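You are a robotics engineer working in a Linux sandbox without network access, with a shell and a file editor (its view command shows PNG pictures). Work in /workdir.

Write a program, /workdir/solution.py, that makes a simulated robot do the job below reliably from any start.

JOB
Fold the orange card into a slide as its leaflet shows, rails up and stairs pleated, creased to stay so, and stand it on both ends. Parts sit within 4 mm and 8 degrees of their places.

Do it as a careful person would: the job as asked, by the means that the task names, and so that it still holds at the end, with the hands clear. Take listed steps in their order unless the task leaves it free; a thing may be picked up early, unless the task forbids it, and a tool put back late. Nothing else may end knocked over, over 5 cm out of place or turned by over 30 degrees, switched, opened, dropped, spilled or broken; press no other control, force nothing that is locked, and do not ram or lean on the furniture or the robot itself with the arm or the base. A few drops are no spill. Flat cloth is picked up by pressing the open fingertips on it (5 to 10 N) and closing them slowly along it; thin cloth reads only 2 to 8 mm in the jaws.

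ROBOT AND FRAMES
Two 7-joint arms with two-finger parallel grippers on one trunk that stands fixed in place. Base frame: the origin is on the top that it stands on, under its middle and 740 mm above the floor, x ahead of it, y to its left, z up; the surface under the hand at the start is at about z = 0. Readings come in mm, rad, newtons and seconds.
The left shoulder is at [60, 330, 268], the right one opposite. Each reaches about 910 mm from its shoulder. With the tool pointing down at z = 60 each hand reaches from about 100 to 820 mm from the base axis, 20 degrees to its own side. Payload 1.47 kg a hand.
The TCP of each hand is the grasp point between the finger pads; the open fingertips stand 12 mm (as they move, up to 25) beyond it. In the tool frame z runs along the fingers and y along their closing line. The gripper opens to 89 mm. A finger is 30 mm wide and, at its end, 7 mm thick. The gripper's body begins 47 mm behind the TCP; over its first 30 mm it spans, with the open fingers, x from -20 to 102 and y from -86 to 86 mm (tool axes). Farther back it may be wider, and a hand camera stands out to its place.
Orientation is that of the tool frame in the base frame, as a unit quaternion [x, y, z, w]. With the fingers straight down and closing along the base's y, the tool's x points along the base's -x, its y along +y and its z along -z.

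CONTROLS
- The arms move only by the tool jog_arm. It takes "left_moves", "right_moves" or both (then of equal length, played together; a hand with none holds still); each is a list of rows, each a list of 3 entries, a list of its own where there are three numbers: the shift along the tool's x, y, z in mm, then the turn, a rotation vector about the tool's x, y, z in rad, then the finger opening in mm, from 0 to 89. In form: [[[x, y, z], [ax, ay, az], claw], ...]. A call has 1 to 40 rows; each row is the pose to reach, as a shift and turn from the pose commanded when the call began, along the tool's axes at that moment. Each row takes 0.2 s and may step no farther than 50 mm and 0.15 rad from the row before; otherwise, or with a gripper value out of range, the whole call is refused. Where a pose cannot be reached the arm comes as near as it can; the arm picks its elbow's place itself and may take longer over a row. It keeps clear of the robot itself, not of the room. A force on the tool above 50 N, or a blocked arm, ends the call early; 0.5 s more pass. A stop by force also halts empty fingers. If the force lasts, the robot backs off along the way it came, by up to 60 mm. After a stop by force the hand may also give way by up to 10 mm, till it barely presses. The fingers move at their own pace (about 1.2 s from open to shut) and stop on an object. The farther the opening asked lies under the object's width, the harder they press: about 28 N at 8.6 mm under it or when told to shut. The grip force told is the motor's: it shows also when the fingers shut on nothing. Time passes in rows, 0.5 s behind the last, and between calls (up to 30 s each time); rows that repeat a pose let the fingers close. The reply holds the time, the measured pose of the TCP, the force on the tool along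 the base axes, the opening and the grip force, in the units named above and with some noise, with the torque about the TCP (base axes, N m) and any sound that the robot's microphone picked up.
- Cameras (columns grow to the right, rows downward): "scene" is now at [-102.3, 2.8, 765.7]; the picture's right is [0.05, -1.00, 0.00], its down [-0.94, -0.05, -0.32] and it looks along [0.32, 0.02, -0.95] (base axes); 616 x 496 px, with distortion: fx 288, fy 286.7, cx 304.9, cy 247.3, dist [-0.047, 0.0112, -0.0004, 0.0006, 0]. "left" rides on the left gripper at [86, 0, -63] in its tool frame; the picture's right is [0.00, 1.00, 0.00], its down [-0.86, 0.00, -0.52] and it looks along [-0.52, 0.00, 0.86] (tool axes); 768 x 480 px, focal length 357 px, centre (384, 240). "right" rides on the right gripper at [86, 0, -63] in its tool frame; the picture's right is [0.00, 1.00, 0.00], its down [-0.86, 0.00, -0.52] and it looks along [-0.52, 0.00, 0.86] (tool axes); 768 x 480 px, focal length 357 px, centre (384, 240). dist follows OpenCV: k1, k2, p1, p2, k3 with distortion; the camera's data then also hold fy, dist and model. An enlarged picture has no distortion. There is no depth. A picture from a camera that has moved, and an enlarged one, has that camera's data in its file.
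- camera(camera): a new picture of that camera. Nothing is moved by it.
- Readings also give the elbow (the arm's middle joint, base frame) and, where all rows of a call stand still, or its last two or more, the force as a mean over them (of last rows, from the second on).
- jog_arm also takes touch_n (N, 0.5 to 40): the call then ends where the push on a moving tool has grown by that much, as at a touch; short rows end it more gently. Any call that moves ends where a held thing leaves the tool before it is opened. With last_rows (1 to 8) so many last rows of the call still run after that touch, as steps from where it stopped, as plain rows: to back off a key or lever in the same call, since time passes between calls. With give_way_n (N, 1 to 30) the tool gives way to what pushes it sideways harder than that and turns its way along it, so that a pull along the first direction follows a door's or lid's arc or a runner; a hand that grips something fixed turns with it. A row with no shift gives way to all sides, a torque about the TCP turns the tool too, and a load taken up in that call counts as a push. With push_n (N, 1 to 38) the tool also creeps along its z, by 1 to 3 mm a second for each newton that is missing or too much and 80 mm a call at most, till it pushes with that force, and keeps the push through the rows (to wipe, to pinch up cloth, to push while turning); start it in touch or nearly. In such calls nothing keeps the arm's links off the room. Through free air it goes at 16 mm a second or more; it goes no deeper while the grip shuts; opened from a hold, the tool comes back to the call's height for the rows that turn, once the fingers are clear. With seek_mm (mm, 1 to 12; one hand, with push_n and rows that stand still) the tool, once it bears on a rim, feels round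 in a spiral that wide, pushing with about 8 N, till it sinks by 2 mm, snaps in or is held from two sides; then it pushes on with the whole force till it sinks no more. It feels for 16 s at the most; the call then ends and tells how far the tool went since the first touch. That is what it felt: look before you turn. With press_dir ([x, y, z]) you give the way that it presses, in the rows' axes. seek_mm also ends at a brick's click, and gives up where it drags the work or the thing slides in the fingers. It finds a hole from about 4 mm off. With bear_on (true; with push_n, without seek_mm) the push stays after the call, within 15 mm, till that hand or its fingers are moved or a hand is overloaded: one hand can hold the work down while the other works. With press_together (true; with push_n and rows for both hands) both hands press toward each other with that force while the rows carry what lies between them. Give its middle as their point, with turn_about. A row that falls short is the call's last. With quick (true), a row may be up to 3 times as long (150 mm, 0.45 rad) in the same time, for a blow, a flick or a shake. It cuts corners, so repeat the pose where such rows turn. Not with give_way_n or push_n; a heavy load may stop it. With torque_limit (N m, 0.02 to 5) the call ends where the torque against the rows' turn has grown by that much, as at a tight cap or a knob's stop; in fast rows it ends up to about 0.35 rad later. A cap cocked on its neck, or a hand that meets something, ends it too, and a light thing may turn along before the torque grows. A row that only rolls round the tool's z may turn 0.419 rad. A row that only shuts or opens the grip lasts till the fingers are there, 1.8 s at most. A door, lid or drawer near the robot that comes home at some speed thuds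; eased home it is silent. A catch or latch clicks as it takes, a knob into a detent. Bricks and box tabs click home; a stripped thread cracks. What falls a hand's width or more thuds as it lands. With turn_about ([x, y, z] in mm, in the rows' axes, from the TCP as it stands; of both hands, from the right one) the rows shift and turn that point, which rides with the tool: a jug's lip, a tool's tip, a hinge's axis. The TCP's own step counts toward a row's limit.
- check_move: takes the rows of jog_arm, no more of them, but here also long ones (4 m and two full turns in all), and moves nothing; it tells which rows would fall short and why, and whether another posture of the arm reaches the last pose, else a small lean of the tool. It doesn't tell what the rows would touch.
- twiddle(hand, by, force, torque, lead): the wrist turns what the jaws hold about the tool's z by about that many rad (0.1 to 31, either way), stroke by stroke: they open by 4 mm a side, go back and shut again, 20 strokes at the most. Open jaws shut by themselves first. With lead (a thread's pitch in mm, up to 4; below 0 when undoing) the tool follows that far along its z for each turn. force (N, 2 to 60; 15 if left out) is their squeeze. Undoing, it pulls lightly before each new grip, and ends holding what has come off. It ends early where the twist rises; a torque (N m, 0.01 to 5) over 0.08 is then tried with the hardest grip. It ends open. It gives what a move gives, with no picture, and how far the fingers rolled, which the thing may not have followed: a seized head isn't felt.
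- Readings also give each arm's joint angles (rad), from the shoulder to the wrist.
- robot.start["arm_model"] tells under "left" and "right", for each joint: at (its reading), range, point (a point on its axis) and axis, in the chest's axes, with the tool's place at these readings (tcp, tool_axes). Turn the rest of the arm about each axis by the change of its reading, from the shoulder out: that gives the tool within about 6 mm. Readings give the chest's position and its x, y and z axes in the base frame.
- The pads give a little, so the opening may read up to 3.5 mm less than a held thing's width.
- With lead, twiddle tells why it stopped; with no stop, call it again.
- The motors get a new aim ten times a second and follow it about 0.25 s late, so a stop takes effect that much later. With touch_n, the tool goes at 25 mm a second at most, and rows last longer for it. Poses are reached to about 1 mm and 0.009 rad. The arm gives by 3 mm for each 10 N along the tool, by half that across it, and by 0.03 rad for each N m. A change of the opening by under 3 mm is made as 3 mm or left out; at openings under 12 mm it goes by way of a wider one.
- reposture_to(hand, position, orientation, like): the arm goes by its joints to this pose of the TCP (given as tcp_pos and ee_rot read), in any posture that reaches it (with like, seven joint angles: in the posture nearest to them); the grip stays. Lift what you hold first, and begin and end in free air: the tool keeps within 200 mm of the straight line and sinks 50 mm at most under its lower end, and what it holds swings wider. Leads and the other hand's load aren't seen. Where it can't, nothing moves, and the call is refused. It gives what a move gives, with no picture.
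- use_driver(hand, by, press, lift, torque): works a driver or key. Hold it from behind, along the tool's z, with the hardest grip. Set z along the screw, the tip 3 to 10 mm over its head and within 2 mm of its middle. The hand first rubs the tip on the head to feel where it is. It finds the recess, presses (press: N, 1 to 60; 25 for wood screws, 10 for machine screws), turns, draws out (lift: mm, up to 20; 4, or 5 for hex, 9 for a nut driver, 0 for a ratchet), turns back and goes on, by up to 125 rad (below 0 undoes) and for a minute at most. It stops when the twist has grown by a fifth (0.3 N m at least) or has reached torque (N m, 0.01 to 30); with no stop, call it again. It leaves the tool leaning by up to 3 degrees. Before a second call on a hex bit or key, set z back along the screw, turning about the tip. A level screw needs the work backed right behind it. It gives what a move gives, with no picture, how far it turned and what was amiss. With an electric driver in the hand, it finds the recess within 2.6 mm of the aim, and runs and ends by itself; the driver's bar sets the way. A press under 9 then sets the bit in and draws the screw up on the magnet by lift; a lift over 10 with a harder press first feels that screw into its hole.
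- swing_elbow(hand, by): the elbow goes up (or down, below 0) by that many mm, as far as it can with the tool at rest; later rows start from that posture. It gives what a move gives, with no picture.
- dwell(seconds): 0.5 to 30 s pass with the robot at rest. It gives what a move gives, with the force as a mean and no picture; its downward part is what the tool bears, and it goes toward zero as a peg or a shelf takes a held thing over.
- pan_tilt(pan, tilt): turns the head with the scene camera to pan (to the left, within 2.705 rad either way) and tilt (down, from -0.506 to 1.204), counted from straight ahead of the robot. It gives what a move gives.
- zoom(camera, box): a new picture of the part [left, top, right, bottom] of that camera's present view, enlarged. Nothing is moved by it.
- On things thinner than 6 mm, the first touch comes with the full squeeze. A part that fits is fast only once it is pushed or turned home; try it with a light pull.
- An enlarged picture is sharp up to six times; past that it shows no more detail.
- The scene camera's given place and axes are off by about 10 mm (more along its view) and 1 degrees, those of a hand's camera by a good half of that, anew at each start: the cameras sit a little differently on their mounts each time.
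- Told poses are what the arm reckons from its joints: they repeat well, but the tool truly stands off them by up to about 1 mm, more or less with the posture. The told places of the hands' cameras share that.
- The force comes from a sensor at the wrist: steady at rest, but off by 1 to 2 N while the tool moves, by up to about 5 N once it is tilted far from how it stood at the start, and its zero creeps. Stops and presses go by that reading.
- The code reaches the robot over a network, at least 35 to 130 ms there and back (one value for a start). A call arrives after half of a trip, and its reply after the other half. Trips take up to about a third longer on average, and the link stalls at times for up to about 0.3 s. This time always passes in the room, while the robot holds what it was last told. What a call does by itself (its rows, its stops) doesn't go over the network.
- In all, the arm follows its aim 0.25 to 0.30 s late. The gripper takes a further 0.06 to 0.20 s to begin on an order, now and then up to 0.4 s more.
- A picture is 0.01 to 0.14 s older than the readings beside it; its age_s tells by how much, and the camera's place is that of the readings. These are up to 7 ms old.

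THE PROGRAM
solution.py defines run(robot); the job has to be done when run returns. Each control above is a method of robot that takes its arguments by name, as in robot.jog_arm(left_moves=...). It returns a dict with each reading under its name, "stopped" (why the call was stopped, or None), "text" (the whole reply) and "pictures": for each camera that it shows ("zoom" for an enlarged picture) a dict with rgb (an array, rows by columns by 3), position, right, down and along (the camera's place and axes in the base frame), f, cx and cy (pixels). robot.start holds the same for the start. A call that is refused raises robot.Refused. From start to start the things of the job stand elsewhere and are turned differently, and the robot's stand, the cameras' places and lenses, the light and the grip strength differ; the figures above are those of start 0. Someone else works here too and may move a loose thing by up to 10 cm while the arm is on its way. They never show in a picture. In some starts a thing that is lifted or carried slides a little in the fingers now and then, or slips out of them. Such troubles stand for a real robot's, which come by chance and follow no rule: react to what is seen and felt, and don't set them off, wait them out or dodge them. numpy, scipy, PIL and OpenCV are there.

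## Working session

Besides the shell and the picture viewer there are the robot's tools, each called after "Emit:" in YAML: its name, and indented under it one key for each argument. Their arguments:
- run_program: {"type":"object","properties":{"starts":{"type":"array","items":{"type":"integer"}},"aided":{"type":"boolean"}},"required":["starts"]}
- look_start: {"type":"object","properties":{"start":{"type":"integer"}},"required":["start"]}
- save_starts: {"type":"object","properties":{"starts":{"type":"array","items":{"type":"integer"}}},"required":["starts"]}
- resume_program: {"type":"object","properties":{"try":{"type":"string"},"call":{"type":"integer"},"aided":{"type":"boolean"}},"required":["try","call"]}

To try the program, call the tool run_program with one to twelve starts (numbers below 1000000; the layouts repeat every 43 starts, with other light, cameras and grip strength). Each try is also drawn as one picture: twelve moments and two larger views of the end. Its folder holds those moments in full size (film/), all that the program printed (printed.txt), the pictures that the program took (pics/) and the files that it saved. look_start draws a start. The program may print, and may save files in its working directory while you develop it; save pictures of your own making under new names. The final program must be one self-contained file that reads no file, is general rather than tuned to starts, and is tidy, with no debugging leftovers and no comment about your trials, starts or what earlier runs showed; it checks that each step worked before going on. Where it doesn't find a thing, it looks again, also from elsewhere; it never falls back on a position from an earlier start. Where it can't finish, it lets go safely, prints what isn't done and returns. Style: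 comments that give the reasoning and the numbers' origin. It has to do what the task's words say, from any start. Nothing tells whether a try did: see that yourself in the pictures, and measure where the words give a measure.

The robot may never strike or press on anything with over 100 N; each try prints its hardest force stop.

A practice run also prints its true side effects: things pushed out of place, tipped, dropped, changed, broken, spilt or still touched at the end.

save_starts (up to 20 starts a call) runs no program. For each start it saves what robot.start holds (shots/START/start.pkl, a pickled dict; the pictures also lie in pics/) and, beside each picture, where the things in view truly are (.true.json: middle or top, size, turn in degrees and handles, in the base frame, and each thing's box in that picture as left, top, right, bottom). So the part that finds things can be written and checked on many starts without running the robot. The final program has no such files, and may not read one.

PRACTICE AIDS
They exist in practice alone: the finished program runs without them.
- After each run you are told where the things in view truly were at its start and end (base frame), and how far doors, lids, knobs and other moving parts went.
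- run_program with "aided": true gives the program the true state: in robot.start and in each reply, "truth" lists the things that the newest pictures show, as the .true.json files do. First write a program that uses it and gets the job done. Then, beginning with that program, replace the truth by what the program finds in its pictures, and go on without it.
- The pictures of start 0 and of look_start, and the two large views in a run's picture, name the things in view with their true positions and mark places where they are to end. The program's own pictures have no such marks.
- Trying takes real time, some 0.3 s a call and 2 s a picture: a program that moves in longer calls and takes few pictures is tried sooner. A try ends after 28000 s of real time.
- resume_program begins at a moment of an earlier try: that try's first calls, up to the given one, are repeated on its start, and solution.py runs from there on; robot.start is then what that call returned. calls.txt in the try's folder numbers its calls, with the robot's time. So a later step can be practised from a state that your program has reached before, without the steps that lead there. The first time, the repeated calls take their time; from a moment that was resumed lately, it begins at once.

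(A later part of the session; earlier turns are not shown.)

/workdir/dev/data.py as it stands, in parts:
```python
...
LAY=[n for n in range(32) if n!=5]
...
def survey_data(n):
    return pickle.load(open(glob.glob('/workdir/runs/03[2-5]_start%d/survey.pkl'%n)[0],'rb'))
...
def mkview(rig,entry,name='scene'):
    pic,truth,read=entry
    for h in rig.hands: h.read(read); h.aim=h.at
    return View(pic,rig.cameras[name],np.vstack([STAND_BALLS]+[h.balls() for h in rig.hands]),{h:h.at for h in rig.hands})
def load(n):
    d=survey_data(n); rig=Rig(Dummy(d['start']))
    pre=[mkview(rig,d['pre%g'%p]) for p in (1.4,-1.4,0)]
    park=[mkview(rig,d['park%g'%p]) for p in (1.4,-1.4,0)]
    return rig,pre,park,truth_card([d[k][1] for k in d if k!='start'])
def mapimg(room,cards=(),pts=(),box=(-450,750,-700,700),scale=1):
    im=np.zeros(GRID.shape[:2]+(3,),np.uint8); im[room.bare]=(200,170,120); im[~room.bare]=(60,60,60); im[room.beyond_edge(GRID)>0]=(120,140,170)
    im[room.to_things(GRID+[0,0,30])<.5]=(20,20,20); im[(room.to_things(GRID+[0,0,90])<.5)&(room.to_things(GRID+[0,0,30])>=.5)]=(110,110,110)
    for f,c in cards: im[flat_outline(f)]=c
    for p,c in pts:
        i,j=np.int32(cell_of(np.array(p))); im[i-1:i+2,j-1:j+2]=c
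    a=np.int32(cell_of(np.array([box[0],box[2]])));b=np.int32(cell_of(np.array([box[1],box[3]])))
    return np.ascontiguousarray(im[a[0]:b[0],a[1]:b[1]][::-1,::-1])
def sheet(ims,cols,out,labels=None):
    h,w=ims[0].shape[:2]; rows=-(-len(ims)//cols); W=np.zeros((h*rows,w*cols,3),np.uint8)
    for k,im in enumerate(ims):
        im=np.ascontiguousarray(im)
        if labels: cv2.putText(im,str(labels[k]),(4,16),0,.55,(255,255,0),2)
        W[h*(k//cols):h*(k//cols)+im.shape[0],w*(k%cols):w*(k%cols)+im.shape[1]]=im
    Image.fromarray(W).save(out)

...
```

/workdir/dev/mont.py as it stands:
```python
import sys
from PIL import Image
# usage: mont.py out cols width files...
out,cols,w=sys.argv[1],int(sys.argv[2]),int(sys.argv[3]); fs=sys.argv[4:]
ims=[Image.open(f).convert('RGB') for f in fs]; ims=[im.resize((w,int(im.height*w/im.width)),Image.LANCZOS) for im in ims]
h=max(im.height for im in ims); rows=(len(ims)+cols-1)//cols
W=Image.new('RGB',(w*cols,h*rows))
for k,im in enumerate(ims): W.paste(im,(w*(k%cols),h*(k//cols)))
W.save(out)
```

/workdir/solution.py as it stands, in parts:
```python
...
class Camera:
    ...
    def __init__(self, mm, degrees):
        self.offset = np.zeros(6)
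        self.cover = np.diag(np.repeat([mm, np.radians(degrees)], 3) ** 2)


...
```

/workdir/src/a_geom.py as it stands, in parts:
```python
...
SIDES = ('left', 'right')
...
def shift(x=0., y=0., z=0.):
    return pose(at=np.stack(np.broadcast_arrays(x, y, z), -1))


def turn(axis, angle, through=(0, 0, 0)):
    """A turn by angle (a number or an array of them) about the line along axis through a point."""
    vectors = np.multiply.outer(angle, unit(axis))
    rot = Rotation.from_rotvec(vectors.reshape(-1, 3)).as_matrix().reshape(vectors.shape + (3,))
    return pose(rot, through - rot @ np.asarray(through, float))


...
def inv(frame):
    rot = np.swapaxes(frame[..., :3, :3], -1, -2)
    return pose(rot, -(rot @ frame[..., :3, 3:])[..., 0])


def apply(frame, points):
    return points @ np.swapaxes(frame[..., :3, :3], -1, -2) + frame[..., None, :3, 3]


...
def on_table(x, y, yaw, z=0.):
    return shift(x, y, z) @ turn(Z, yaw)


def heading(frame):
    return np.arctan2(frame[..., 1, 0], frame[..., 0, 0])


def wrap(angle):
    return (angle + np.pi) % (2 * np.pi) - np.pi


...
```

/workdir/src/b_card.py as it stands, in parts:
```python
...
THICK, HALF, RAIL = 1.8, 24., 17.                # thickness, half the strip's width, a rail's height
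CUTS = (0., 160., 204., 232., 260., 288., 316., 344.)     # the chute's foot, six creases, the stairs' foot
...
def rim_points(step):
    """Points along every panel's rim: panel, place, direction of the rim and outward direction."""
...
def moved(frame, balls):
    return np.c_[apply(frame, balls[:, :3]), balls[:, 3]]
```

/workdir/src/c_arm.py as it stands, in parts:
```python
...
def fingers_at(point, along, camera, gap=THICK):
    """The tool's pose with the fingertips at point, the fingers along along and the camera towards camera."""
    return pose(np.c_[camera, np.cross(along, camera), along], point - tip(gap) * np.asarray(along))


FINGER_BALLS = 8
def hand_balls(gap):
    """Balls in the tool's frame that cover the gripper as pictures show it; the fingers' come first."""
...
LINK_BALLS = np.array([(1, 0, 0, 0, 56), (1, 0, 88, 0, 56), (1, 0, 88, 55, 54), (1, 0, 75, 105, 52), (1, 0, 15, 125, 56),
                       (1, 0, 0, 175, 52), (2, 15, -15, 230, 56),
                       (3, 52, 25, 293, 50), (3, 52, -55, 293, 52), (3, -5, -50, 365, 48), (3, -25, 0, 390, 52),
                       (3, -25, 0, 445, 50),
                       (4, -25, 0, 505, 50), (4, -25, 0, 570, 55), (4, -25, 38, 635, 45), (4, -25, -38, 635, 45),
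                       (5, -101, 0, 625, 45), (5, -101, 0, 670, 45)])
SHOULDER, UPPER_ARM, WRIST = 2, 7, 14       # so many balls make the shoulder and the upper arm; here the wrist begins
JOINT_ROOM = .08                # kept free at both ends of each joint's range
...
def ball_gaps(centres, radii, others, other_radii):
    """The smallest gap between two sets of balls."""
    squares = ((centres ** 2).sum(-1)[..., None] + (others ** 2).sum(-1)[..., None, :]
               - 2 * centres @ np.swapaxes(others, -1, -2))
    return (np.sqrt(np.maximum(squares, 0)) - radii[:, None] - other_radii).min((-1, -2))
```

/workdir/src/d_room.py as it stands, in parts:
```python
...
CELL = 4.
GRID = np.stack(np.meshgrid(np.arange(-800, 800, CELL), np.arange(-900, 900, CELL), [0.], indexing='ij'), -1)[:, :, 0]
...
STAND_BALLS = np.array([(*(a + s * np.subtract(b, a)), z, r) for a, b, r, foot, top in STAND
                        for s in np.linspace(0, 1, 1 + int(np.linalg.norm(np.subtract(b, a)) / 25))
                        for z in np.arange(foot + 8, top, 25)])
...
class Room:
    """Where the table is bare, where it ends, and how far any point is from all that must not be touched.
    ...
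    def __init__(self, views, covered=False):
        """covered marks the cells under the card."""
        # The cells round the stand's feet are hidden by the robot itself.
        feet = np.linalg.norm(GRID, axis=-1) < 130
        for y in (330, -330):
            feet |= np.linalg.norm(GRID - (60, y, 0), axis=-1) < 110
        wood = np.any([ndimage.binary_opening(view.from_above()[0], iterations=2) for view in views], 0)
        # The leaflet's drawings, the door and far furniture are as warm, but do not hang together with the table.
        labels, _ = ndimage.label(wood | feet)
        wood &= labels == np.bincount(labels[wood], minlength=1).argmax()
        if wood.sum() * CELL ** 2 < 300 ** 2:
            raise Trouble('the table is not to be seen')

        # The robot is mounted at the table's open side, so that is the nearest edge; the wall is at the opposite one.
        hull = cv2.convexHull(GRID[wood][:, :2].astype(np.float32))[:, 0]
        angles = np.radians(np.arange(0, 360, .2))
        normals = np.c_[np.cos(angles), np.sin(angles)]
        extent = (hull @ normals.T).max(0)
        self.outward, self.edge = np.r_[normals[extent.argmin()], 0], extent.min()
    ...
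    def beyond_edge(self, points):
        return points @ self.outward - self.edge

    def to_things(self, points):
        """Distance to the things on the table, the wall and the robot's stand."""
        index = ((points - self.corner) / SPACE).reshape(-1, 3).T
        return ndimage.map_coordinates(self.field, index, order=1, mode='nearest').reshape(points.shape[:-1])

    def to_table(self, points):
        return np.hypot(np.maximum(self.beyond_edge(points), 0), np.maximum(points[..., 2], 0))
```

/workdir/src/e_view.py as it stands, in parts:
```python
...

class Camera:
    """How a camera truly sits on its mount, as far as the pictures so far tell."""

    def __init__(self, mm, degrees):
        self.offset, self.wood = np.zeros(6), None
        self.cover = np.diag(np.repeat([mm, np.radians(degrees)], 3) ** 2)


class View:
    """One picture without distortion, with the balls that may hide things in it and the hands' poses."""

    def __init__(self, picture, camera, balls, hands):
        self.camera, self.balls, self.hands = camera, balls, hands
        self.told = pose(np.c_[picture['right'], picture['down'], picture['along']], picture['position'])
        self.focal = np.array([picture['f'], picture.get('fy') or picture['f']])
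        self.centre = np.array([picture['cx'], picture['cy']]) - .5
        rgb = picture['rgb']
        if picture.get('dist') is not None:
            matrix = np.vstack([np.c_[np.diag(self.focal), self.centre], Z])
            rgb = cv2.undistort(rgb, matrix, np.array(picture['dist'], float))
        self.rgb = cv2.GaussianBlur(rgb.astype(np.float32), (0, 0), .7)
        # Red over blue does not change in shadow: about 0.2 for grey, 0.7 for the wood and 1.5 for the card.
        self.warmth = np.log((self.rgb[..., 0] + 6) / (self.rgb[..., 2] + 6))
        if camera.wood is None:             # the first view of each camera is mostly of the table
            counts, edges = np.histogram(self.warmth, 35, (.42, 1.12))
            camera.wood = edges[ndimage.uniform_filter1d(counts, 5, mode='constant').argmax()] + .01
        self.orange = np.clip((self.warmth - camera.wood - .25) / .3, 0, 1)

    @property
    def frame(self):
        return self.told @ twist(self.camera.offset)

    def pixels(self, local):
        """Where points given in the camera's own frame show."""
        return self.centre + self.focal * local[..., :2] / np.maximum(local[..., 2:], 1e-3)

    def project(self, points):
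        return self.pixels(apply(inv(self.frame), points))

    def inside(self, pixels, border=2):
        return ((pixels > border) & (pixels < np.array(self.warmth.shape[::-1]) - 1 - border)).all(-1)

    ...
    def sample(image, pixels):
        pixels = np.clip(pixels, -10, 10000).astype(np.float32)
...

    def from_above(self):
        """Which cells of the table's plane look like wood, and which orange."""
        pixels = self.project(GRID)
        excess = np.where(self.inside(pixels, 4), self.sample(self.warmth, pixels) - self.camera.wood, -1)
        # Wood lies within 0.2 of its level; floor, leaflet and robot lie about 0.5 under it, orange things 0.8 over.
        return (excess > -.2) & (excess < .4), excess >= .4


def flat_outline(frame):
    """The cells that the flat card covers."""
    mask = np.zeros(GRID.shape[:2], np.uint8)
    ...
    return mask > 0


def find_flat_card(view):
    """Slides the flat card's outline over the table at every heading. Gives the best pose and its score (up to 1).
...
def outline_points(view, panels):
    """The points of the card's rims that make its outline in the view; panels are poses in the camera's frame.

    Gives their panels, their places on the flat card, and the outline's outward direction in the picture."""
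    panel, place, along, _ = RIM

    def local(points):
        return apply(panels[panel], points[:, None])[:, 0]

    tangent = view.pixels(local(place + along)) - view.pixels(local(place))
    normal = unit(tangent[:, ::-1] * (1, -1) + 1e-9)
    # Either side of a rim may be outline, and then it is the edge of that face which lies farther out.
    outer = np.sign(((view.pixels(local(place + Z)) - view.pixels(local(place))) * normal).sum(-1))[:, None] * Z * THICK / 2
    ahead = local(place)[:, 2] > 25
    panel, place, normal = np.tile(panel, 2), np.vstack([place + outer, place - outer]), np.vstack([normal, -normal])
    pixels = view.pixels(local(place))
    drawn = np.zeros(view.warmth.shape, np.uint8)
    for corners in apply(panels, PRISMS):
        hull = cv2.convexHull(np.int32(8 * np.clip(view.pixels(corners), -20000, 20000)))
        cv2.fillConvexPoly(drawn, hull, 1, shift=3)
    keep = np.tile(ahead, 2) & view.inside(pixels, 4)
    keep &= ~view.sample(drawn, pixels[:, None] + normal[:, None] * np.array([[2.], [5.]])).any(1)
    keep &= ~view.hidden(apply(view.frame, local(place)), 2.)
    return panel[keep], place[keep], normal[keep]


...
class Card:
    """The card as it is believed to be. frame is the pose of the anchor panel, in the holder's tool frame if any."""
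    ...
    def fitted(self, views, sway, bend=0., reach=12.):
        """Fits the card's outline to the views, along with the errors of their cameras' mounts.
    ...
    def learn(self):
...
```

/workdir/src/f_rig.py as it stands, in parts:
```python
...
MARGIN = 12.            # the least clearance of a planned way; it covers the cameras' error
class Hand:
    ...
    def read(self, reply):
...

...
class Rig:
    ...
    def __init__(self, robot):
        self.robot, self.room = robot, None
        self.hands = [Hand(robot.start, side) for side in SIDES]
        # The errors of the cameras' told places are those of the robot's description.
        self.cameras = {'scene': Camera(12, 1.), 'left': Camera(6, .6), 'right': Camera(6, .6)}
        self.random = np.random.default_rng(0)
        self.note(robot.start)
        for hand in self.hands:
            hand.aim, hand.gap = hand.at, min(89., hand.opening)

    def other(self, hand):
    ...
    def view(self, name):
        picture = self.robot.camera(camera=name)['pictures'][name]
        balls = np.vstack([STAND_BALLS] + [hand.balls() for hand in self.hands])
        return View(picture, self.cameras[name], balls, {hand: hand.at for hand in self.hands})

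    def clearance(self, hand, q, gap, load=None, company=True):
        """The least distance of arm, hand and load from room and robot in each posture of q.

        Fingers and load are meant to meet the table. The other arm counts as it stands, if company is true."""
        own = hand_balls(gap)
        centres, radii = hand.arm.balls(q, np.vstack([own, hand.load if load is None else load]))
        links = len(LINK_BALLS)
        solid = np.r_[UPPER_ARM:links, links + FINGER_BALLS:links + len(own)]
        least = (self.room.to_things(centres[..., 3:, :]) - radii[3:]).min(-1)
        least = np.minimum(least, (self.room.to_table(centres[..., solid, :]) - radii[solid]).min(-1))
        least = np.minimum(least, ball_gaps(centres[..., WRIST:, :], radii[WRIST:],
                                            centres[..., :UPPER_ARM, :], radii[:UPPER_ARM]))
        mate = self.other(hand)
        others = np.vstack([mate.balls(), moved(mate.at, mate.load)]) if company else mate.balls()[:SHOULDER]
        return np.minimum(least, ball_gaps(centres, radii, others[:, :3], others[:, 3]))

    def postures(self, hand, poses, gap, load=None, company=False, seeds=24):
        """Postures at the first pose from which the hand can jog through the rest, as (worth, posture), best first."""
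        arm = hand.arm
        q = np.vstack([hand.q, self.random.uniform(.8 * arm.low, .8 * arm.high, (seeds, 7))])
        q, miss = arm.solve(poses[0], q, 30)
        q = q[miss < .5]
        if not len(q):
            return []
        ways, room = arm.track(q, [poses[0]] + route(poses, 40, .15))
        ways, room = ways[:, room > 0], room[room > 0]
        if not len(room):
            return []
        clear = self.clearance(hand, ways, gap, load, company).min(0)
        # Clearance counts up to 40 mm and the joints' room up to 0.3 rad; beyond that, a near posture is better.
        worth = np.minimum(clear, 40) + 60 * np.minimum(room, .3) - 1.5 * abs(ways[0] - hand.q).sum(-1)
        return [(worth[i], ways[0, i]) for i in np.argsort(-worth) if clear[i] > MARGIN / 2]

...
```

View /tmp/m.png

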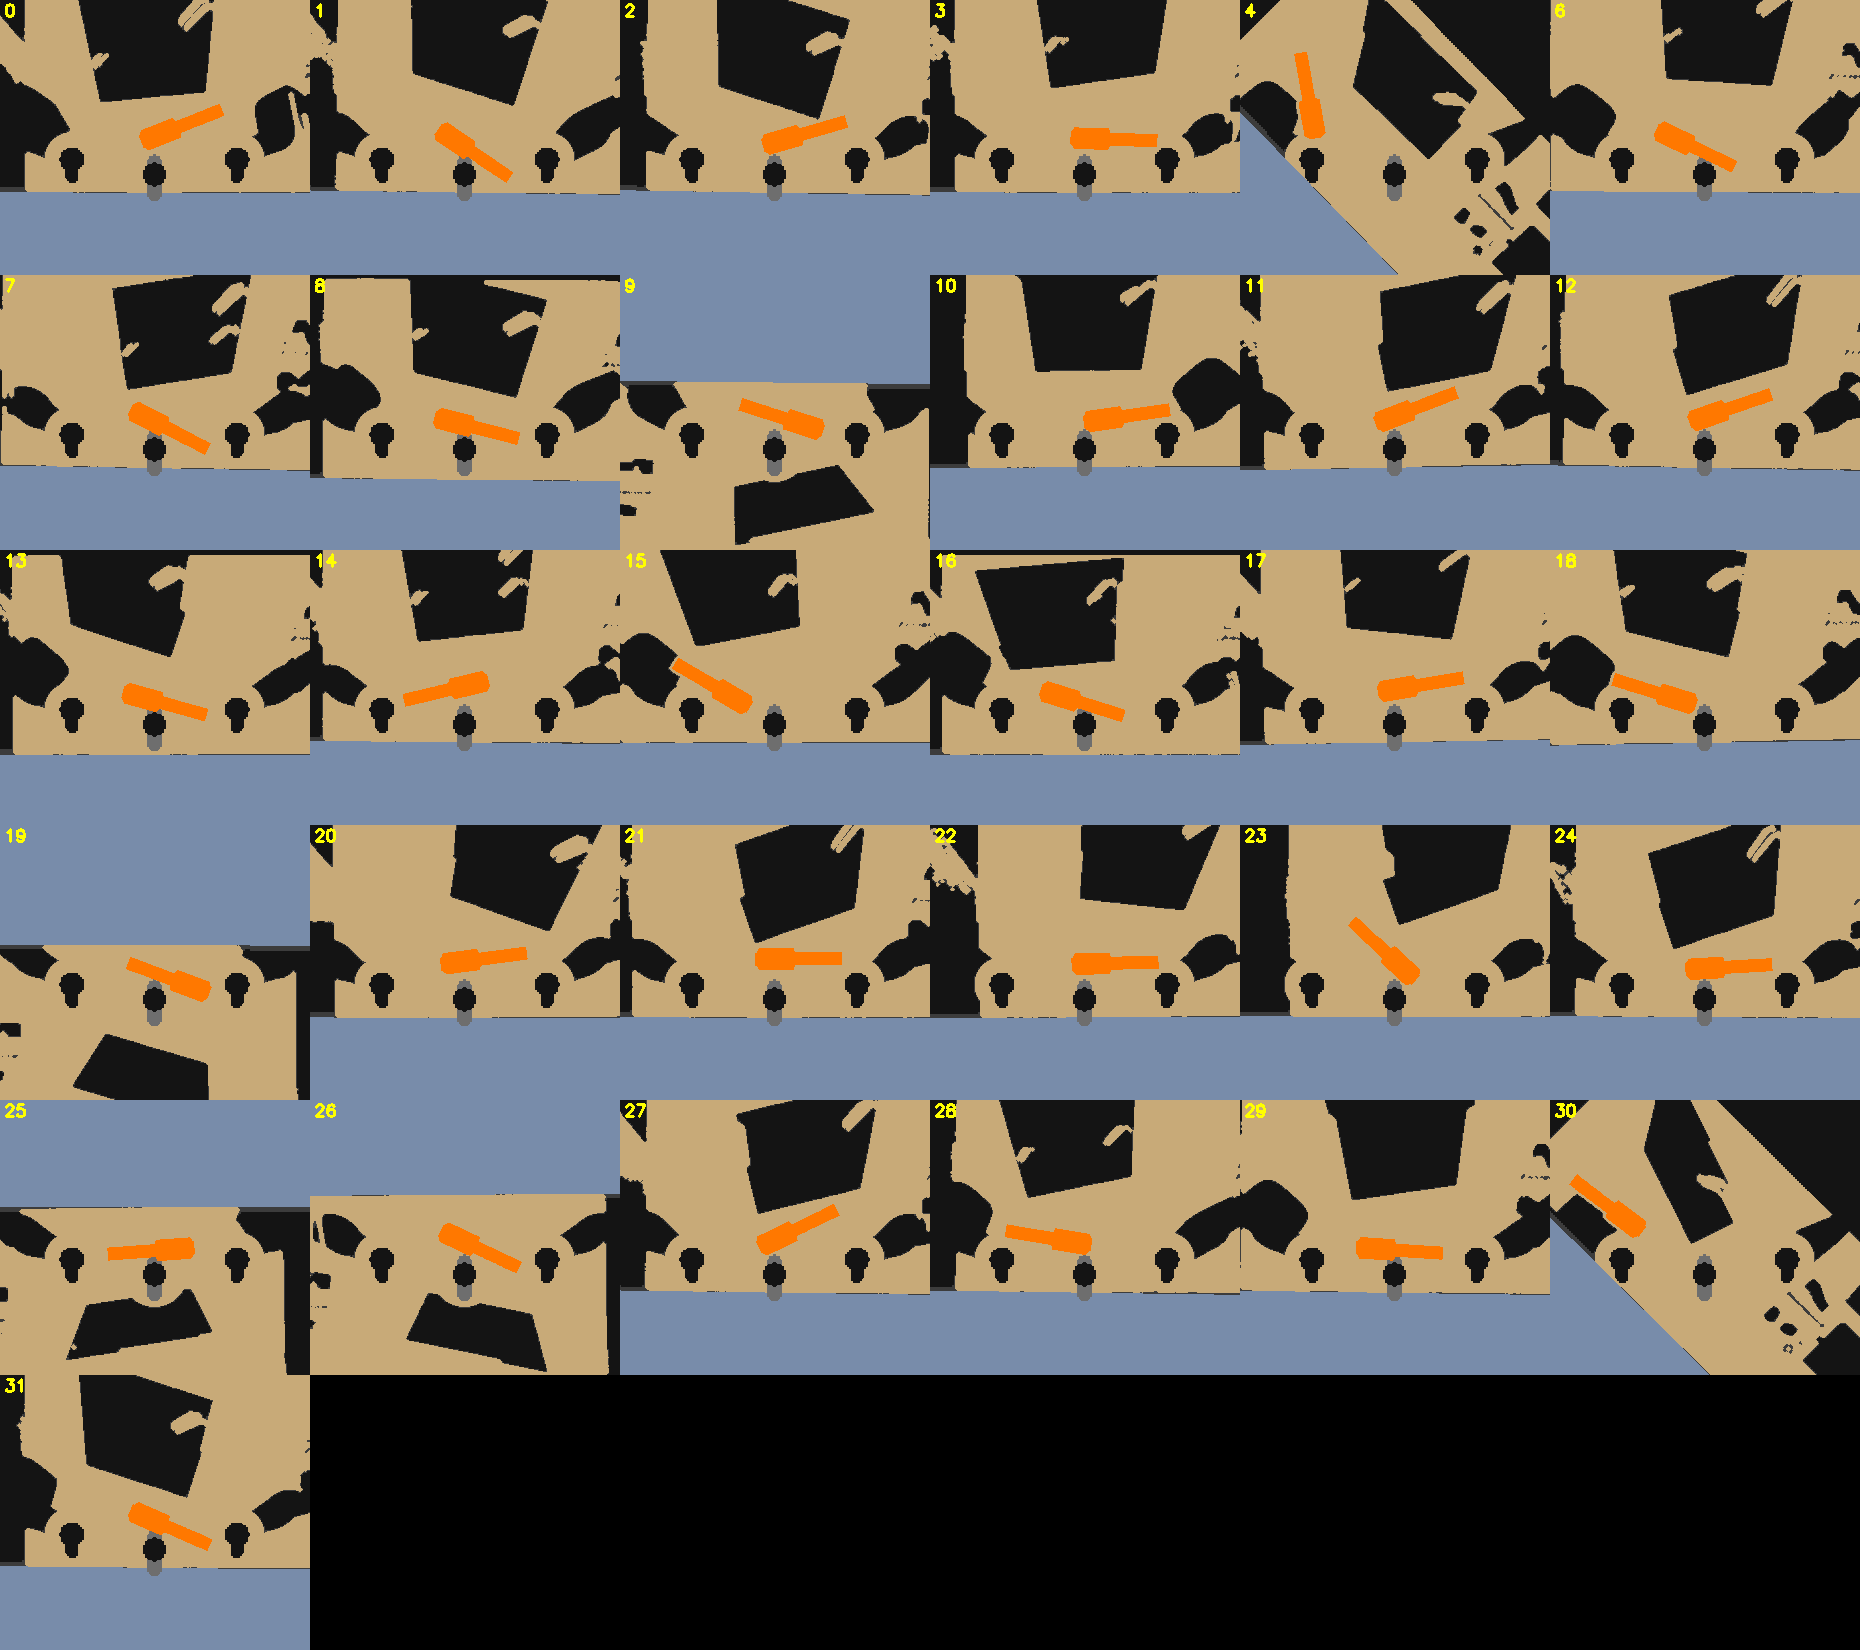

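```bash
cd /workdir && cat > /tmp/t6.py <<'EOF'
exec(open('/workdir/dev/data.py').read())
for n in LAY:
    rig,pre,park,C=load(n); v=park[-1]
    c=Card(find_flat_card(v)[0]).fitted(park,[12,12,.3,.002,.002,.05],reach=20).learn(); room=Room(pre+park,flat_outline(c.frame))
    out=[]
    st=pickle.load(open('shots/%d/start.pkl'%n,'rb')) if os.path.exists('shots/%d/start.pkl'%n) else None
    vs=[v]+[View(st['pictures'][s],rig.cameras[s],STAND_BALLS,{}) for s in SIDES]
    for k,v in enumerate(vs):
        px=v.project(GRID); ins=v.inside(px,4)&(apply(inv(v.frame),GRID)[...,2]>10); w=v.sample(v.warmth,px); m=flat_outline(c.frame)
        card=ndimage.binary_erosion(m,iterations=3)&ins; wood=ndimage.binary_erosion(room.bare&~m,iterations=8)&ins&(np.linalg.norm(GRID-(200,0,0),axis=-1)<300)
        fl=(room.beyond_edge(GRID)>40)&ins; lf=ndimage.binary_erosion(~room.bare,iterations=8)&ins&(room.beyond_edge(GRID)<-40)&(abs(GRID[...,1])<250)
        q=lambda m,p: np.percentile(w[m],p) if m.sum()>30 else np.array(p)*np.nan
        out.append('card %s wood %s'%(q(card,[50]),q(wood,[25,50,97]))+(' floor %s leaf %s'%(q(fl,[50,90]),q(lf,[50])) if k==0 else ''))
    print(n,' | '.join(out))
EOF
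python3 /tmp/t6.py
```

```text
0 card [1.58] wood [0.67 0.7  0.77] floor [0.23 0.27] leaf [0.28] | card [nan] wood [nan nan nan] | card [nan] wood [nan nan nan]
1 card [1.26] wood [0.39 0.42 0.48] floor [-0.06 -0.04] leaf [0.04] | card [nan] wood [0.45 0.47 0.52] | card [nan] wood [0.44 0.45 0.5 ]
2 card [1.37] wood [0.46 0.48 0.56] floor [0.03 0.05] leaf [0.09] | card [nan] wood [0.44 0.47 0.65] | card [nan] wood [0.4  0.41 0.48]
3 card [1.33] wood [0.44 0.47 0.53] floor [-0.    0.02] leaf [0.08] | card [nan] wood [0.44 0.47 0.54] | card [nan] wood [0.4  0.41 0.47]
4 card [1.19] wood [0.44 0.46 0.58] floor [0.05 0.07] leaf [0.11] | card [1.28] wood [0.51 0.53 0.57] | card [1.19] wood [0.42 0.44 0.47]
6 card [1.21] wood [0.4  0.42 0.47] floor [-0.05 -0.04] leaf [0.03] | card [nan] wood [0.47 0.49 0.54] | card [nan] wood [0.47 0.49 0.55]
7 card [1.36] wood [0.48 0.52 0.61] floor [0.05 0.07] leaf [0.13] | card [nan] wood [0.52 0.55 0.63] | card [nan] wood [0.16 0.16 0.72]
8 card [1.35] wood [0.47 0.49 0.58] floor [0.03 0.05] leaf [0.11] | card [nan] wood [0.43 0.45 0.5 ] | card [nan] wood [nan nan nan]
9 card [1.22] wood [0.38 0.42 0.5 ] floor [-0.04 -0.02] leaf [0.02] | card [nan] wood [nan nan nan] | card [nan] wood [nan nan nan]
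10 card [1.55] wood [0.67 0.7  0.76] floor [0.18 0.2 ] leaf [0.23] | card [nan] wood [0.72 0.75 0.82] | card [nan] wood [0.69 0.71 0.77]
11 card [1.37] wood [0.48 0.5  0.57] floor [0.02 0.03] leaf [0.09] | card [nan] wood [0.52 0.55 0.61] | card [nan] wood [nan nan nan]
12 card [1.5] wood [0.61 0.64 0.73] floor [0.19 0.21] leaf [0.22] | card [nan] wood [0.49 0.52 0.57] | card [nan] wood [0.12 0.13 0.66]
13 card [1.34] wood [0.48 0.51 0.58] floor [0.04 0.06] leaf [0.11] | card [nan] wood [0.5  0.52 0.57] | card [nan] wood [0.08 0.46 0.54]
14 card [1.29] wood [0.45 0.48 0.54] floor [0.02 0.03] leaf [0.08] | card [nan] wood [0.43 0.46 0.57] | card [nan] wood [0.53 0.56 0.66]
15 card [1.25] wood [0.44 0.46 0.51] floor [-0.03 -0.01] leaf [0.05] | card [nan] wood [0.6  0.62 0.68] | card [nan] wood [0.49 0.51 0.58]
16 card [1.42] wood [0.58 0.62 0.69] floor [0.15 0.16] leaf [0.19] | card [nan] wood [nan nan nan] | card [nan] wood [nan nan nan]
17 card [1.44] wood [0.54 0.57 0.64] floor [0.11 0.12] leaf [0.16] | card [nan] wood [0.58 0.6  0.66] | card [nan] wood [nan nan nan]
18 card [1.41] wood [0.6  0.63 0.69] floor [0.14 0.16] leaf [0.19] | card [nan] wood [0.64 0.66 0.72] | card [nan] wood [0.21 0.63 0.73]
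19 card [1.37] wood [0.5  0.54 0.61] floor [0.05 0.07] leaf [0.09] | card [nan] wood [nan nan nan] | card [nan] wood [nan nan nan]
20 card [1.38] wood [0.5  0.53 0.59] floor [0.1  0.11] leaf [0.16] | card [nan] wood [0.49 0.52 0.6 ] | card [nan] wood [0.46 0.48 0.56]
21 card [1.3] wood [0.42 0.45 0.53] floor [-0.    0.01] leaf [0.06] | card [nan] wood [0.51 0.55 0.62] | card [nan] wood [nan nan nan]
22 card [1.28] wood [0.41 0.43 0.49] floor [-0.03 -0.01] leaf [0.05] | card [nan] wood [0.45 0.49 0.55] | card [nan] wood [0.43 0.46 0.53]
23 card [1.5] wood [0.64 0.67 0.72] floor [0.17 0.2 ] leaf [0.21] | card [1.57] wood [0.72 0.75 0.81] | card [nan] wood [0.36 0.69 0.86]
24 card [1.28] wood [0.39 0.42 0.49] floor [-0.04 -0.02] leaf [-0.] | card [nan] wood [0.49 0.62 0.71] | card [nan] wood [0.04 0.05 0.6 ]
25 card [1.27] wood [0.43 0.45 0.52] floor [0.02 0.03] leaf [0.05] | card [nan] wood [nan nan nan] | card [nan] wood [nan nan nan]
26 card [1.29] wood [0.45 0.47 0.54] floor [0.02 0.05] leaf [0.06] | card [nan] wood [0.51 0.52 0.59] | card [nan] wood [0.55 0.58 0.62]
27 card [1.34] wood [0.44 0.47 0.55] floor [0.01 0.02] leaf [0.08] | card [nan] wood [0.53 0.56 0.62] | card [nan] wood [0.06 0.1  1.27]
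28 card [1.4] wood [0.61 0.65 0.73] floor [0.17 0.19] leaf [0.21] | card [nan] wood [nan nan nan] | card [nan] wood [0.49 0.52 0.55]
29 card [1.4] wood [0.54 0.57 0.64] floor [0.1  0.12] leaf [0.16] | card [nan] wood [0.53 0.56 0.59] | card [nan] wood [0.51 0.53 0.6 ]
30 card [1.34] wood [0.56 0.59 0.69] floor [0.12 0.15] leaf [0.22] | card [1.41] wood [0.57 0.59 0.65] | card [nan] wood [0.21 0.7  0.8 ]
31 card [1.49] wood [0.59 0.61 0.7 ] floor [0.16 0.19] leaf [0.21] | card [nan] wood [nan nan nan] | card [nan] wood [0.05 0.43 0.68]
```

```bash
cd /workdir && python3 - <<'EOF'
p='src/e_view.py'; s=open(p).read()
s=s.replace("self.offset, self.wood = np.zeros(6), None","self.offset = np.zeros(6)")
s=s.replace("def __init__(self, picture, camera, balls, hands):","def __init__(self, picture, camera, balls, hands, wood):")
a=s.index("        # Red over blue"); b=s.index("    @property\n    def frame")
s=s[:a]+'''        self.excess = warmth(self.rgb) - wood
        self.orange = np.clip((self.excess - .25) / .3, 0, 1)

'''+s[b:]
s=s.replace("class Camera:",'''def warmth(rgb):
    """Red over blue, which shadow does not change. By the lamp it is 0.4 to 0.75 for the table's wood; floor,
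    leaflet and robot lie 0.45 under that, and the card 0.8 over it."""
    return np.log((rgb[..., 0] + 6.) / (rgb[..., 2] + 6.))


def wood_warmth(rgb):
    counts, edges = np.histogram(warmth(rgb), 30, (.34, .94))
    return edges[ndimage.uniform_filter1d(counts, 3, mode='constant').argmax()] + .01


class Camera:''')
s=s.replace("self.warmth.shape","self.excess.shape").replace("view.warmth.shape","view.excess.shape")
a=s.index("        excess = np.where(self.inside"); b=s.index("        return (excess > -.2)")
s=s[:a]+"        excess = np.where(self.inside(pixels, 4), self.sample(self.excess, pixels), -1)\n"+s[b:]
open(p,'w').write(s)

p='src/d_room.py'; s=open(p).read()
a=s.index("        wood = np.any([ndimage.binary_opening"); b=s.index("        if wood.sum()")
s=s[:a]+'''        clear = []
        for view in views:
            wood = ndimage.binary_opening(view.from_above()[0], iterations=2)
            # The leaflet's drawings are as warm as wood, but small.
            labels, _ = ndimage.label(wood)
            clear.append(wood & (np.bincount(labels.ravel()) * CELL ** 2 > 130 ** 2)[labels])
        # So are the door and far furniture, but they do not hang together with the table.
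        wood = np.any(clear, 0)
        labels, _ = ndimage.label(wood | feet)
        wood &= labels == np.bincount(labels[wood], minlength=1).argmax()
'''+s[b:]
open(p,'w').write(s)

p='src/f_rig.py'; s=open(p).read()
s=s.replace("        self.random = np.random.default_rng(0)\n","        self.wood = wood_warmth(robot.start['pictures']['scene']['rgb'])\n        self.loose = np.zeros((0, 4))       # balls of the card while it lies on the table\n        self.random = np.random.default_rng(0)\n")
s=s.replace("{hand: hand.at for hand in self.hands})","{hand: hand.at for hand in self.hands}, self.wood)")
a=s.index("    def clearance("); b=s.index("    def postures(")
s=s[:a]+'''    def clearance(self, hand, q, gap, load=None, working=False):
        """The least distance of arm, hand and load from room and robot in each posture of q.

        At work, fingers and load are meant to meet table and card, and the other arm can make way."""
        own = hand_balls(gap)
        centres, radii = hand.arm.balls(q, np.vstack([own, hand.load if load is None else load]))
        links, mate = len(LINK_BALLS), self.other(hand)
        solid = np.r_[UPPER_ARM:links, links + FINGER_BALLS:links + len(own)] if working else np.r_[UPPER_ARM:len(radii)]
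        others = mate.balls()[:1] if working else np.vstack([mate.balls(), moved(mate.at, mate.load), self.loose])
        return np.min([(self.room.to_things(centres[..., SHOULDER:, :]) - radii[SHOULDER:]).min(-1),
                       (self.room.to_table(centres[..., solid, :]) - radii[solid]).min(-1),
                       ball_gaps(centres[..., WRIST:, :], radii[WRIST:], centres[..., :UPPER_ARM, :], radii[:UPPER_ARM]),
                       ball_gaps(centres, radii, others[:, :3], others[:, 3])], 0)

'''+s[b:]
s=s.replace("load=None, company=False, seeds=24","load=None, seeds=24").replace("self.clearance(hand, ways, gap, load, company)","self.clearance(hand, ways, gap, load, working=True)")
open(p,'w').write(s)
p='src/c_arm.py'; s=open(p).read()
s=s.replace("SHOULDER, UPPER_ARM, WRIST = 2, 7, 14 ","SHOULDER, UPPER_ARM, WRIST = 5, 7, 14 ")
open(p,'w').write(s)
p='dev/data.py'; s=open(p).read()
s=s.replace("{h:h.at for h in rig.hands})","{h:h.at for h in rig.hands},rig.wood)")
s=s.replace("d=survey_data(n); rig=","d=survey_data(n); d['start']['pictures']={'scene':d['pre0'][0]}; rig=")
s+='''
def ready(n):
    rig,pre,park,C=load(n)
    c=Card(find_flat_card(park[-1])[0]).fitted(park,[12,12,.3,.002,.002,.05],reach=20).learn()
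    rig.room=Room(pre+park,flat_outline(c.frame)); return rig,c
'''
open(p,'w').write(s)
EOF
cat > src/g_plan.py <<'EOF'
# ------------------------------------------------------------------------------- planning on the table

STRADDLE = 171.         # here the 30 mm fingers, astride the strip, touch the rails' ends
LANDING = 180.          # they come down 9 mm short of them
WIDE, SNUG = 62., 50.5  # openings round the 48 mm strip: to come down, and to steer it without squeezing it
BITE = 22.              # how deep the chute's foot is pinched
JAWS = 20.              # the opening for that
FLAT_RIM = rim_points(28.)[1]
FLAT_RIM = FLAT_RIM[(abs(FLAT_RIM[:, 1]) > HALF + 1) | (FLAT_RIM[:, 0] < 1)
                    | (FLAT_RIM[:, 0] > CUTS[1]) & (abs(FLAT_RIM[:, 1]) > HALF - 1) | (FLAT_RIM[:, 0] > CUTS[-1] - 1)]


def astride(x, facing, height=0., gap=SNUG):
    """The tool in the flat card's frame, fingers on both sides of the strip, their tips so high over the table."""
    return shift(x) @ fingers_at(Z * (height - THICK / 2), -Z, facing * X, gap)


def foot_pinch(facing, depth=BITE):
    """The tool in the card's frame, pinching the chute's foot by its faces."""
    return fingers_at(X * depth, X, facing * Y)


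def pinch_way(frame, facing):
    return [frame @ foot_pinch(facing, -60), frame @ foot_pinch(facing), shift(z=50) @ frame @ foot_pinch(facing)]


def evolve(worth, low, high, random):
    """Looks for the parameters between low and high of the greatest worth, by breeding from the best of many."""
    trials = random.uniform(low, high, (1500, len(low)))
    for spread in np.geomspace(.15, .01, 9):
        trials = trials[np.argsort(-worth(trials))[:30]]
        offspring = np.repeat(trials, 10, 0) + spread * np.subtract(high, low) * random.normal(size=(300, len(low)))
        trials = np.vstack([trials, np.clip(offspring, low, high)])
    return trials[worth(trials).argmax()]


def hand_room(room, tools, gap):
    """How clear the gripper is, in each of the poses, of things and of the table."""
    balls = hand_balls(gap)
    centres = apply(tools, balls[:, :3])
    return np.minimum((room.to_things(centres) - balls[:, 3]).min(-1),
                      (room.to_table(centres) - balls[:, 3])[..., FINGER_BALLS:].min(-1))


def stroke_worth(room, hand, frames, tools):
    """Judges strokes (trials, steps) in which the card takes frames and the hand tools; below 0 is no use."""
    card = room.to_things(apply(frames, FLAT_RIM)).min(-1)
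    own = np.minimum(hand_room(room, tools, SNUG), hand_room(room, tools[:, :1], WIDE) + 1000 * np.arange(tools.shape[1]))
    # Pointing down, a hand works between 220 and 680 mm from its own base.
    radius = np.linalg.norm(tools[..., :2, 3] - hand.arm.points[0, :2], axis=-1)
    own = np.minimum(own, MARGIN + np.minimum(radius - 220, 680 - radius))
    # The card may start out closer to something than the margin. Its middle has to stay well over the table.
    card_slack = card - np.minimum(card[:, :1] - 2, MARGIN)
    inland = -room.beyond_edge((frames @ shift(STRADDLE))[..., :3, 3]) - 45
    short = np.minimum(0, np.min([card_slack, own - MARGIN, inland], 0).min(-1))
    return (np.minimum(card, 40).mean(-1) + np.minimum(own, 30).mean(-1) + np.minimum(own, 30).min(-1)) / 3 + 50 * short


def pinch_worth(rig, frames):
    """Roughly how well some hand can get at the chute's foot; below 0 is no use."""
    clear = np.max([hand_room(rig.room, frames @ foot_pinch(facing), JAWS) for facing in (1, -1)], 0)
    wrist = (frames @ shift(-270))[:, :3, 3]
    far = np.array([np.linalg.norm(wrist - hand.arm.points[1], axis=-1) for hand in rig.hands])
    return np.minimum(clear - MARGIN, np.minimum(far - 330, 640 - far).max(0))


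def choose_pinch(rig, frame):
    """The hand and the side for its camera with which the chute's foot is best pinched where it is, if any."""
    options = []
    for hand, facing in itertools.product(rig.hands, (1, -1)):
        way = pinch_way(frame, facing)
        if hand_room(rig.room, way[1], JAWS) > MARGIN / 2:
            options += [(worth, hand, facing) for worth, _ in rig.postures(hand, way, JAWS)[:1]]
    return max(options, key=lambda option: option[0], default=None)


def overhang(room, frame):
    """By how much the finger under the chute's foot would clear the table's edge."""
    return room.beyond_edge(apply(frame, np.array([[BITE, 16, 0], [BITE, -16, 0]]))).min(-1)


class Stroke:
    """The card's frames along one stroke, and the place on it where the fingers are astride."""

    def __init__(self, hand, facing, place, frames):
        self.hand, self.facing, self.place, self.frames = hand, facing, place, frames

    def landing(self, height, frame=None):
        frame = self.frames[0] if frame is None else frame
        return frame @ astride(max(self.place, LANDING), self.facing, height)

    def way(self):
        tools = self.frames @ astride(self.place, self.facing)
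        return [self.landing(120), self.landing(0), *tools, shift(z=120) @ tools[-1]]


def plan_shove(rig, frame):
    """A stroke that shoves the card, chute first, till its foot juts over the table's open edge."""
    room, share = rig.room, np.linspace(0, 1, 16)[:, None, None]
    start = np.r_[(frame @ shift(STRADDLE))[:2, 3], heading(frame)]
    inward = start[2] + wrap(np.arctan2(*-room.outward[1::-1]) - start[2])

    def frames_of(trials):
        """A trial is the place along the edge, the slant to it, and two bends of a cubic curve that leads there."""
        slant, yaw = trials[:, 1], inward + trials[:, 1]
        out = room.edge + BITE * np.cos(slant) + 16 * abs(np.sin(slant)) + 22
        foot = np.outer(out, room.outward) + np.outer(trials[:, 0], np.cross(Z, room.outward))
        goal = np.c_[foot[:, :2] + STRADDLE * np.c_[np.cos(yaw), np.sin(yaw)], yaw]
        way = start + share * (goal - start) + share * (1 - share) * ((1 - share) * trials[:, 2:5] + share * trials[:, 5:])
        return on_table(*way.T, THICK / 2) @ shift(-STRADDLE)

    options = []
    for hand, facing in itertools.product(rig.hands, (1, -1)):
        def worth(trials):
            frames = frames_of(trials)
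            tools = frames @ astride(STRADDLE, facing)
            steps = np.diff(tools[..., :3, 3], axis=1)
            backward = np.maximum(0, (steps * frames[:, 1:, :3, 0]).sum(-1)).sum(-1)    # nothing would pull the card along
            tools[:, 0] = frame @ astride(LANDING, facing)
            effort = np.linalg.norm(steps, axis=-1).sum(-1) / 100 + abs(wrap(np.diff(heading(frames)))).sum(-1)
            pinch = pinch_worth(rig, frames[:, -1])
            return (stroke_worth(room, hand, frames, tools) - effort - 5 * np.maximum(backward - 2, 0)
                    + np.minimum(pinch / 5, 4) + 50 * np.minimum(pinch, 0))

        limits = np.array([700, 1.] + [600, 600, 3] * 2)
        best = evolve(worth, -limits, limits, rig.random)[None]
        options.append((worth(best)[0], Stroke(hand, facing, STRADDLE, frames_of(best)[0])))
    for worth, stroke in sorted(options, key=lambda option: -option[0]):
        if worth > 0 and rig.postures(stroke.hand, stroke.way(), SNUG) and choose_pinch(rig, stroke.frames[-1]):
            return stroke
    return None


def plan_nudge(rig, frame):
    """A stroke, astride the stairs, that swings the card sideways till there is room for a hand at the platform."""
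    share = np.linspace(0, 1, 9)

    def frames_of(trials):
        """A trial is the place of the fingers, how far they go across the strip, and how far they turn."""
        place, across, spin = trials.T[:, :, None]
        chord = across * share * np.sinc(spin * share / 2 / np.pi)
        arc = on_table(-chord * np.sin(spin * share / 2), chord * np.cos(spin * share / 2), spin * share)
        return frame @ shift(place) @ arc @ shift(-place)

    options = []
    for hand, facing in itertools.product(rig.hands, (1, -1)):
        def worth(trials):
            frames = frames_of(trials)
            gained = np.max([hand_room(rig.room, frames[:, -1] @ astride(LANDING, side), WIDE) for side in (1, -1)], 0)
            return (stroke_worth(rig.room, hand, frames, frames @ astride(trials[:, :1], facing))
                    + np.minimum(gained, 35) - MARGIN - trials[:, 0] / 100 - abs(trials[:, 1]) / 50)

        best = evolve(worth, [LANDING + 5, -200, -1.], [CUTS[-1] - 18, 200, 1.], rig.random)[None]
        options.append((worth(best)[0], Stroke(hand, facing, best[0, 0], frames_of(best)[0])))
    usable = [stroke for worth, stroke in sorted(options, key=lambda option: -option[0])
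              if worth > 0 and rig.postures(stroke.hand, stroke.way(), SNUG)]
    return next((stroke for stroke in usable if plan_shove(rig, stroke.frames[-1])), usable[0] if usable else None)


EOF
cat > dev/t_plan.py <<'EOF'
exec(open('/workdir/dev/data.py').read())
ims=[]; L=[int(a) for a in sys.argv[2:]] or LAY
for n in L:
    rig,c=ready(n); t=time.time(); F=c.frame; cards=[(F,(255,120,0))]; pts=[]; txt=''
    for k in range(3):
        s=plan_shove(rig,F); kind='shove'
        if not s: s=plan_nudge(rig,F); kind='nudge'
        if not s: txt+=' NONE'; break
        F=s.frames[-1]; cards.append((F,(255,255,0) if kind=='shove' else (0,255,0))); W=np.array(s.way()); pts+=[(p,(255,0,0) if s.hand.sign>0 else (0,0,255)) for p in W[:,:3,3]]
        txt+=' %s %s %d u%.0f hand %.0f card %.0f post %.0f;'%(kind,s.hand.side,s.facing,s.place,hand_room(rig.room,W,SNUG).min(),rig.room.to_things(apply(s.frames,FLAT_RIM)).min(),max([0]+[w for w,_ in rig.postures(s.hand,s.way(),SNUG)]))
        if kind=='shove':
            p=choose_pinch(rig,F); txt+=' pinch %s'%(p and (round(p[0]),p[1].side,p[2]),); break
    print(n,txt,'t %.0f'%(time.time()-t),flush=True)
    ims.append(mapimg(rig.room,cards,pts,box=(-300,600,-560,560)))
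sheet(ims,6,sys.argv[1],L)
EOF
export OMP_NUM_THREADS=1; (python3 dev/t_plan.py /tmp/a.png 0 1 2 3 4 6 7 8 9 10 11 12 13 14 15 16 > /tmp/a.txt 2>&1 &  python3 dev/t_plan.py /tmp/b.png 17 18 19 20 21 22 23 24 25 26 27 28 29 30 31 > /tmp/b.txt 2>&1; wait); cat /tmp/a.txt /tmp/b.txt; python3 dev/mont.py /tmp/m.png 1 1680 /tmp/a.png /tmp/b.png
```

```text
0  shove right -1 u171 hand 31 card 23 post 0; pinch (33, 'left', -1) t 1
1  nudge left 1 u275 hand 30 card 19 post 13; shove right -1 u171 hand 30 card 35 post 22; pinch (50, 'left', 1) t 4
2  NONE t 2
3  nudge left 1 u185 hand 52 card 11 post 49; shove right 1 u171 hand 30 card 39 post 18; pinch (49, 'left', 1) t 4
4  nudge left 1 u269 hand 30 card 15 post 29; nudge left 1 u185 hand 37 card 40 post 31; nudge left -1 u185 hand 43 card 60 post 31; t 11
6  NONE t 2
7  nudge left 1 u240 hand 26 card 14 post 3; nudge left 1 u185 hand 40 card 41 post 49; shove right 1 u171 hand 12 card 18 post 6; pinch (50, 'left', 1) t 8
8  nudge left -1 u301 hand 28 card 8 post 27; nudge left -1 u185 hand 19 card 39 post 0; shove right 1 u171 hand 12 card 13 post 0; pinch (49, 'left', -1) t 11
9  nudge right 1 u277 hand 31 card 45 post 39; shove left -1 u171 hand 38 card 69 post 47; pinch (41, 'right', -1) t 4
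10  shove left -1 u171 hand 43 card 7 post 0; pinch (46, 'left', -1) t 1
11  NONE t 2
12  nudge left 1 u185 hand 24 card 34 post 33; nudge left 1 u185 hand 39 card 40 post 47; nudge left 1 u185 hand 39 card 44 post 47; t 20
13  nudge left 1 u256 hand 27 card 6 post 30; nudge right -1 u185 hand 40 card 50 post 38; shove right -1 u171 hand 25 card 15 post 12; pinch (49, 'left', -1) t 8
14  shove left -1 u171 hand 17 card 32 post 2; pinch (50, 'right', -1) t 1
15  nudge right -1 u244 hand 16 card 11 post 26; shove right 1 u171 hand 30 card 11 post 37; pinch (47, 'left', -1) t 5
16  NONE t 2
17  shove right -1 u171 hand 30 card 51 post 0; pinch (49, 'left', 1) t 1
18  shove right -1 u171 hand 30 card 13 post 26; pinch (50, 'left', -1) t 1
19  nudge left 1 u325 hand 30 card 28 post 22; shove right -1 u171 hand 31 card 31 post 32; pinch None t 4
20  shove right -1 u171 hand 30 card 46 post 25; pinch (50, 'left', 1) t 1
21  nudge left 1 u185 hand 45 card 30 post 49; nudge right -1 u185 hand 32 card 40 post 25; nudge right -1 u185 hand 37 card 49 post 30; t 18
22  nudge left -1 u185 hand 43 card 18 post 37; shove right -1 u171 hand 33 card 40 post 11; pinch (49, 'left', 1) t 4
23  shove left 1 u171 hand 30 card 28 post 19; pinch (52, 'right', -1) t 1
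24  nudge left 1 u185 hand 39 card 27 post 47; nudge left 1 u185 hand 39 card 44 post 46; nudge left -1 u185 hand 31 card 43 post 31; t 18
25  nudge right 1 u287 hand 30 card 14 post 38; shove left 1 u171 hand 58 card 67 post 27; pinch (44, 'right', -1) t 4
26  nudge left 1 u251 hand 30 card 33 post 25; shove left 1 u171 hand 39 card 74 post 49; pinch (50, 'left', 1) t 5
27  nudge right 1 u185 hand 17 card 38 post 7; nudge right 1 u185 hand 50 card 41 post 10; nudge left 1 u185 hand 50 card 41 post 49; t 13
28  nudge right 1 u185 hand 53 card 29 post 48; nudge right -1 u185 hand 59 card 49 post 50; nudge right 1 u185 hand 65 card 54 post 48; t 12
29  nudge left 1 u275 hand 33 card 13 post 32; shove right 1 u171 hand 30 card 35 post 0; pinch (50, 'left', -1) t 5
30  NONE t 2
31  nudge left 1 u236 hand 28 card 17 post 20; nudge left -1 u257 hand 33 card 30 post 29; nudge left -1 u258 hand 34 card 30 post 36; t 16
```

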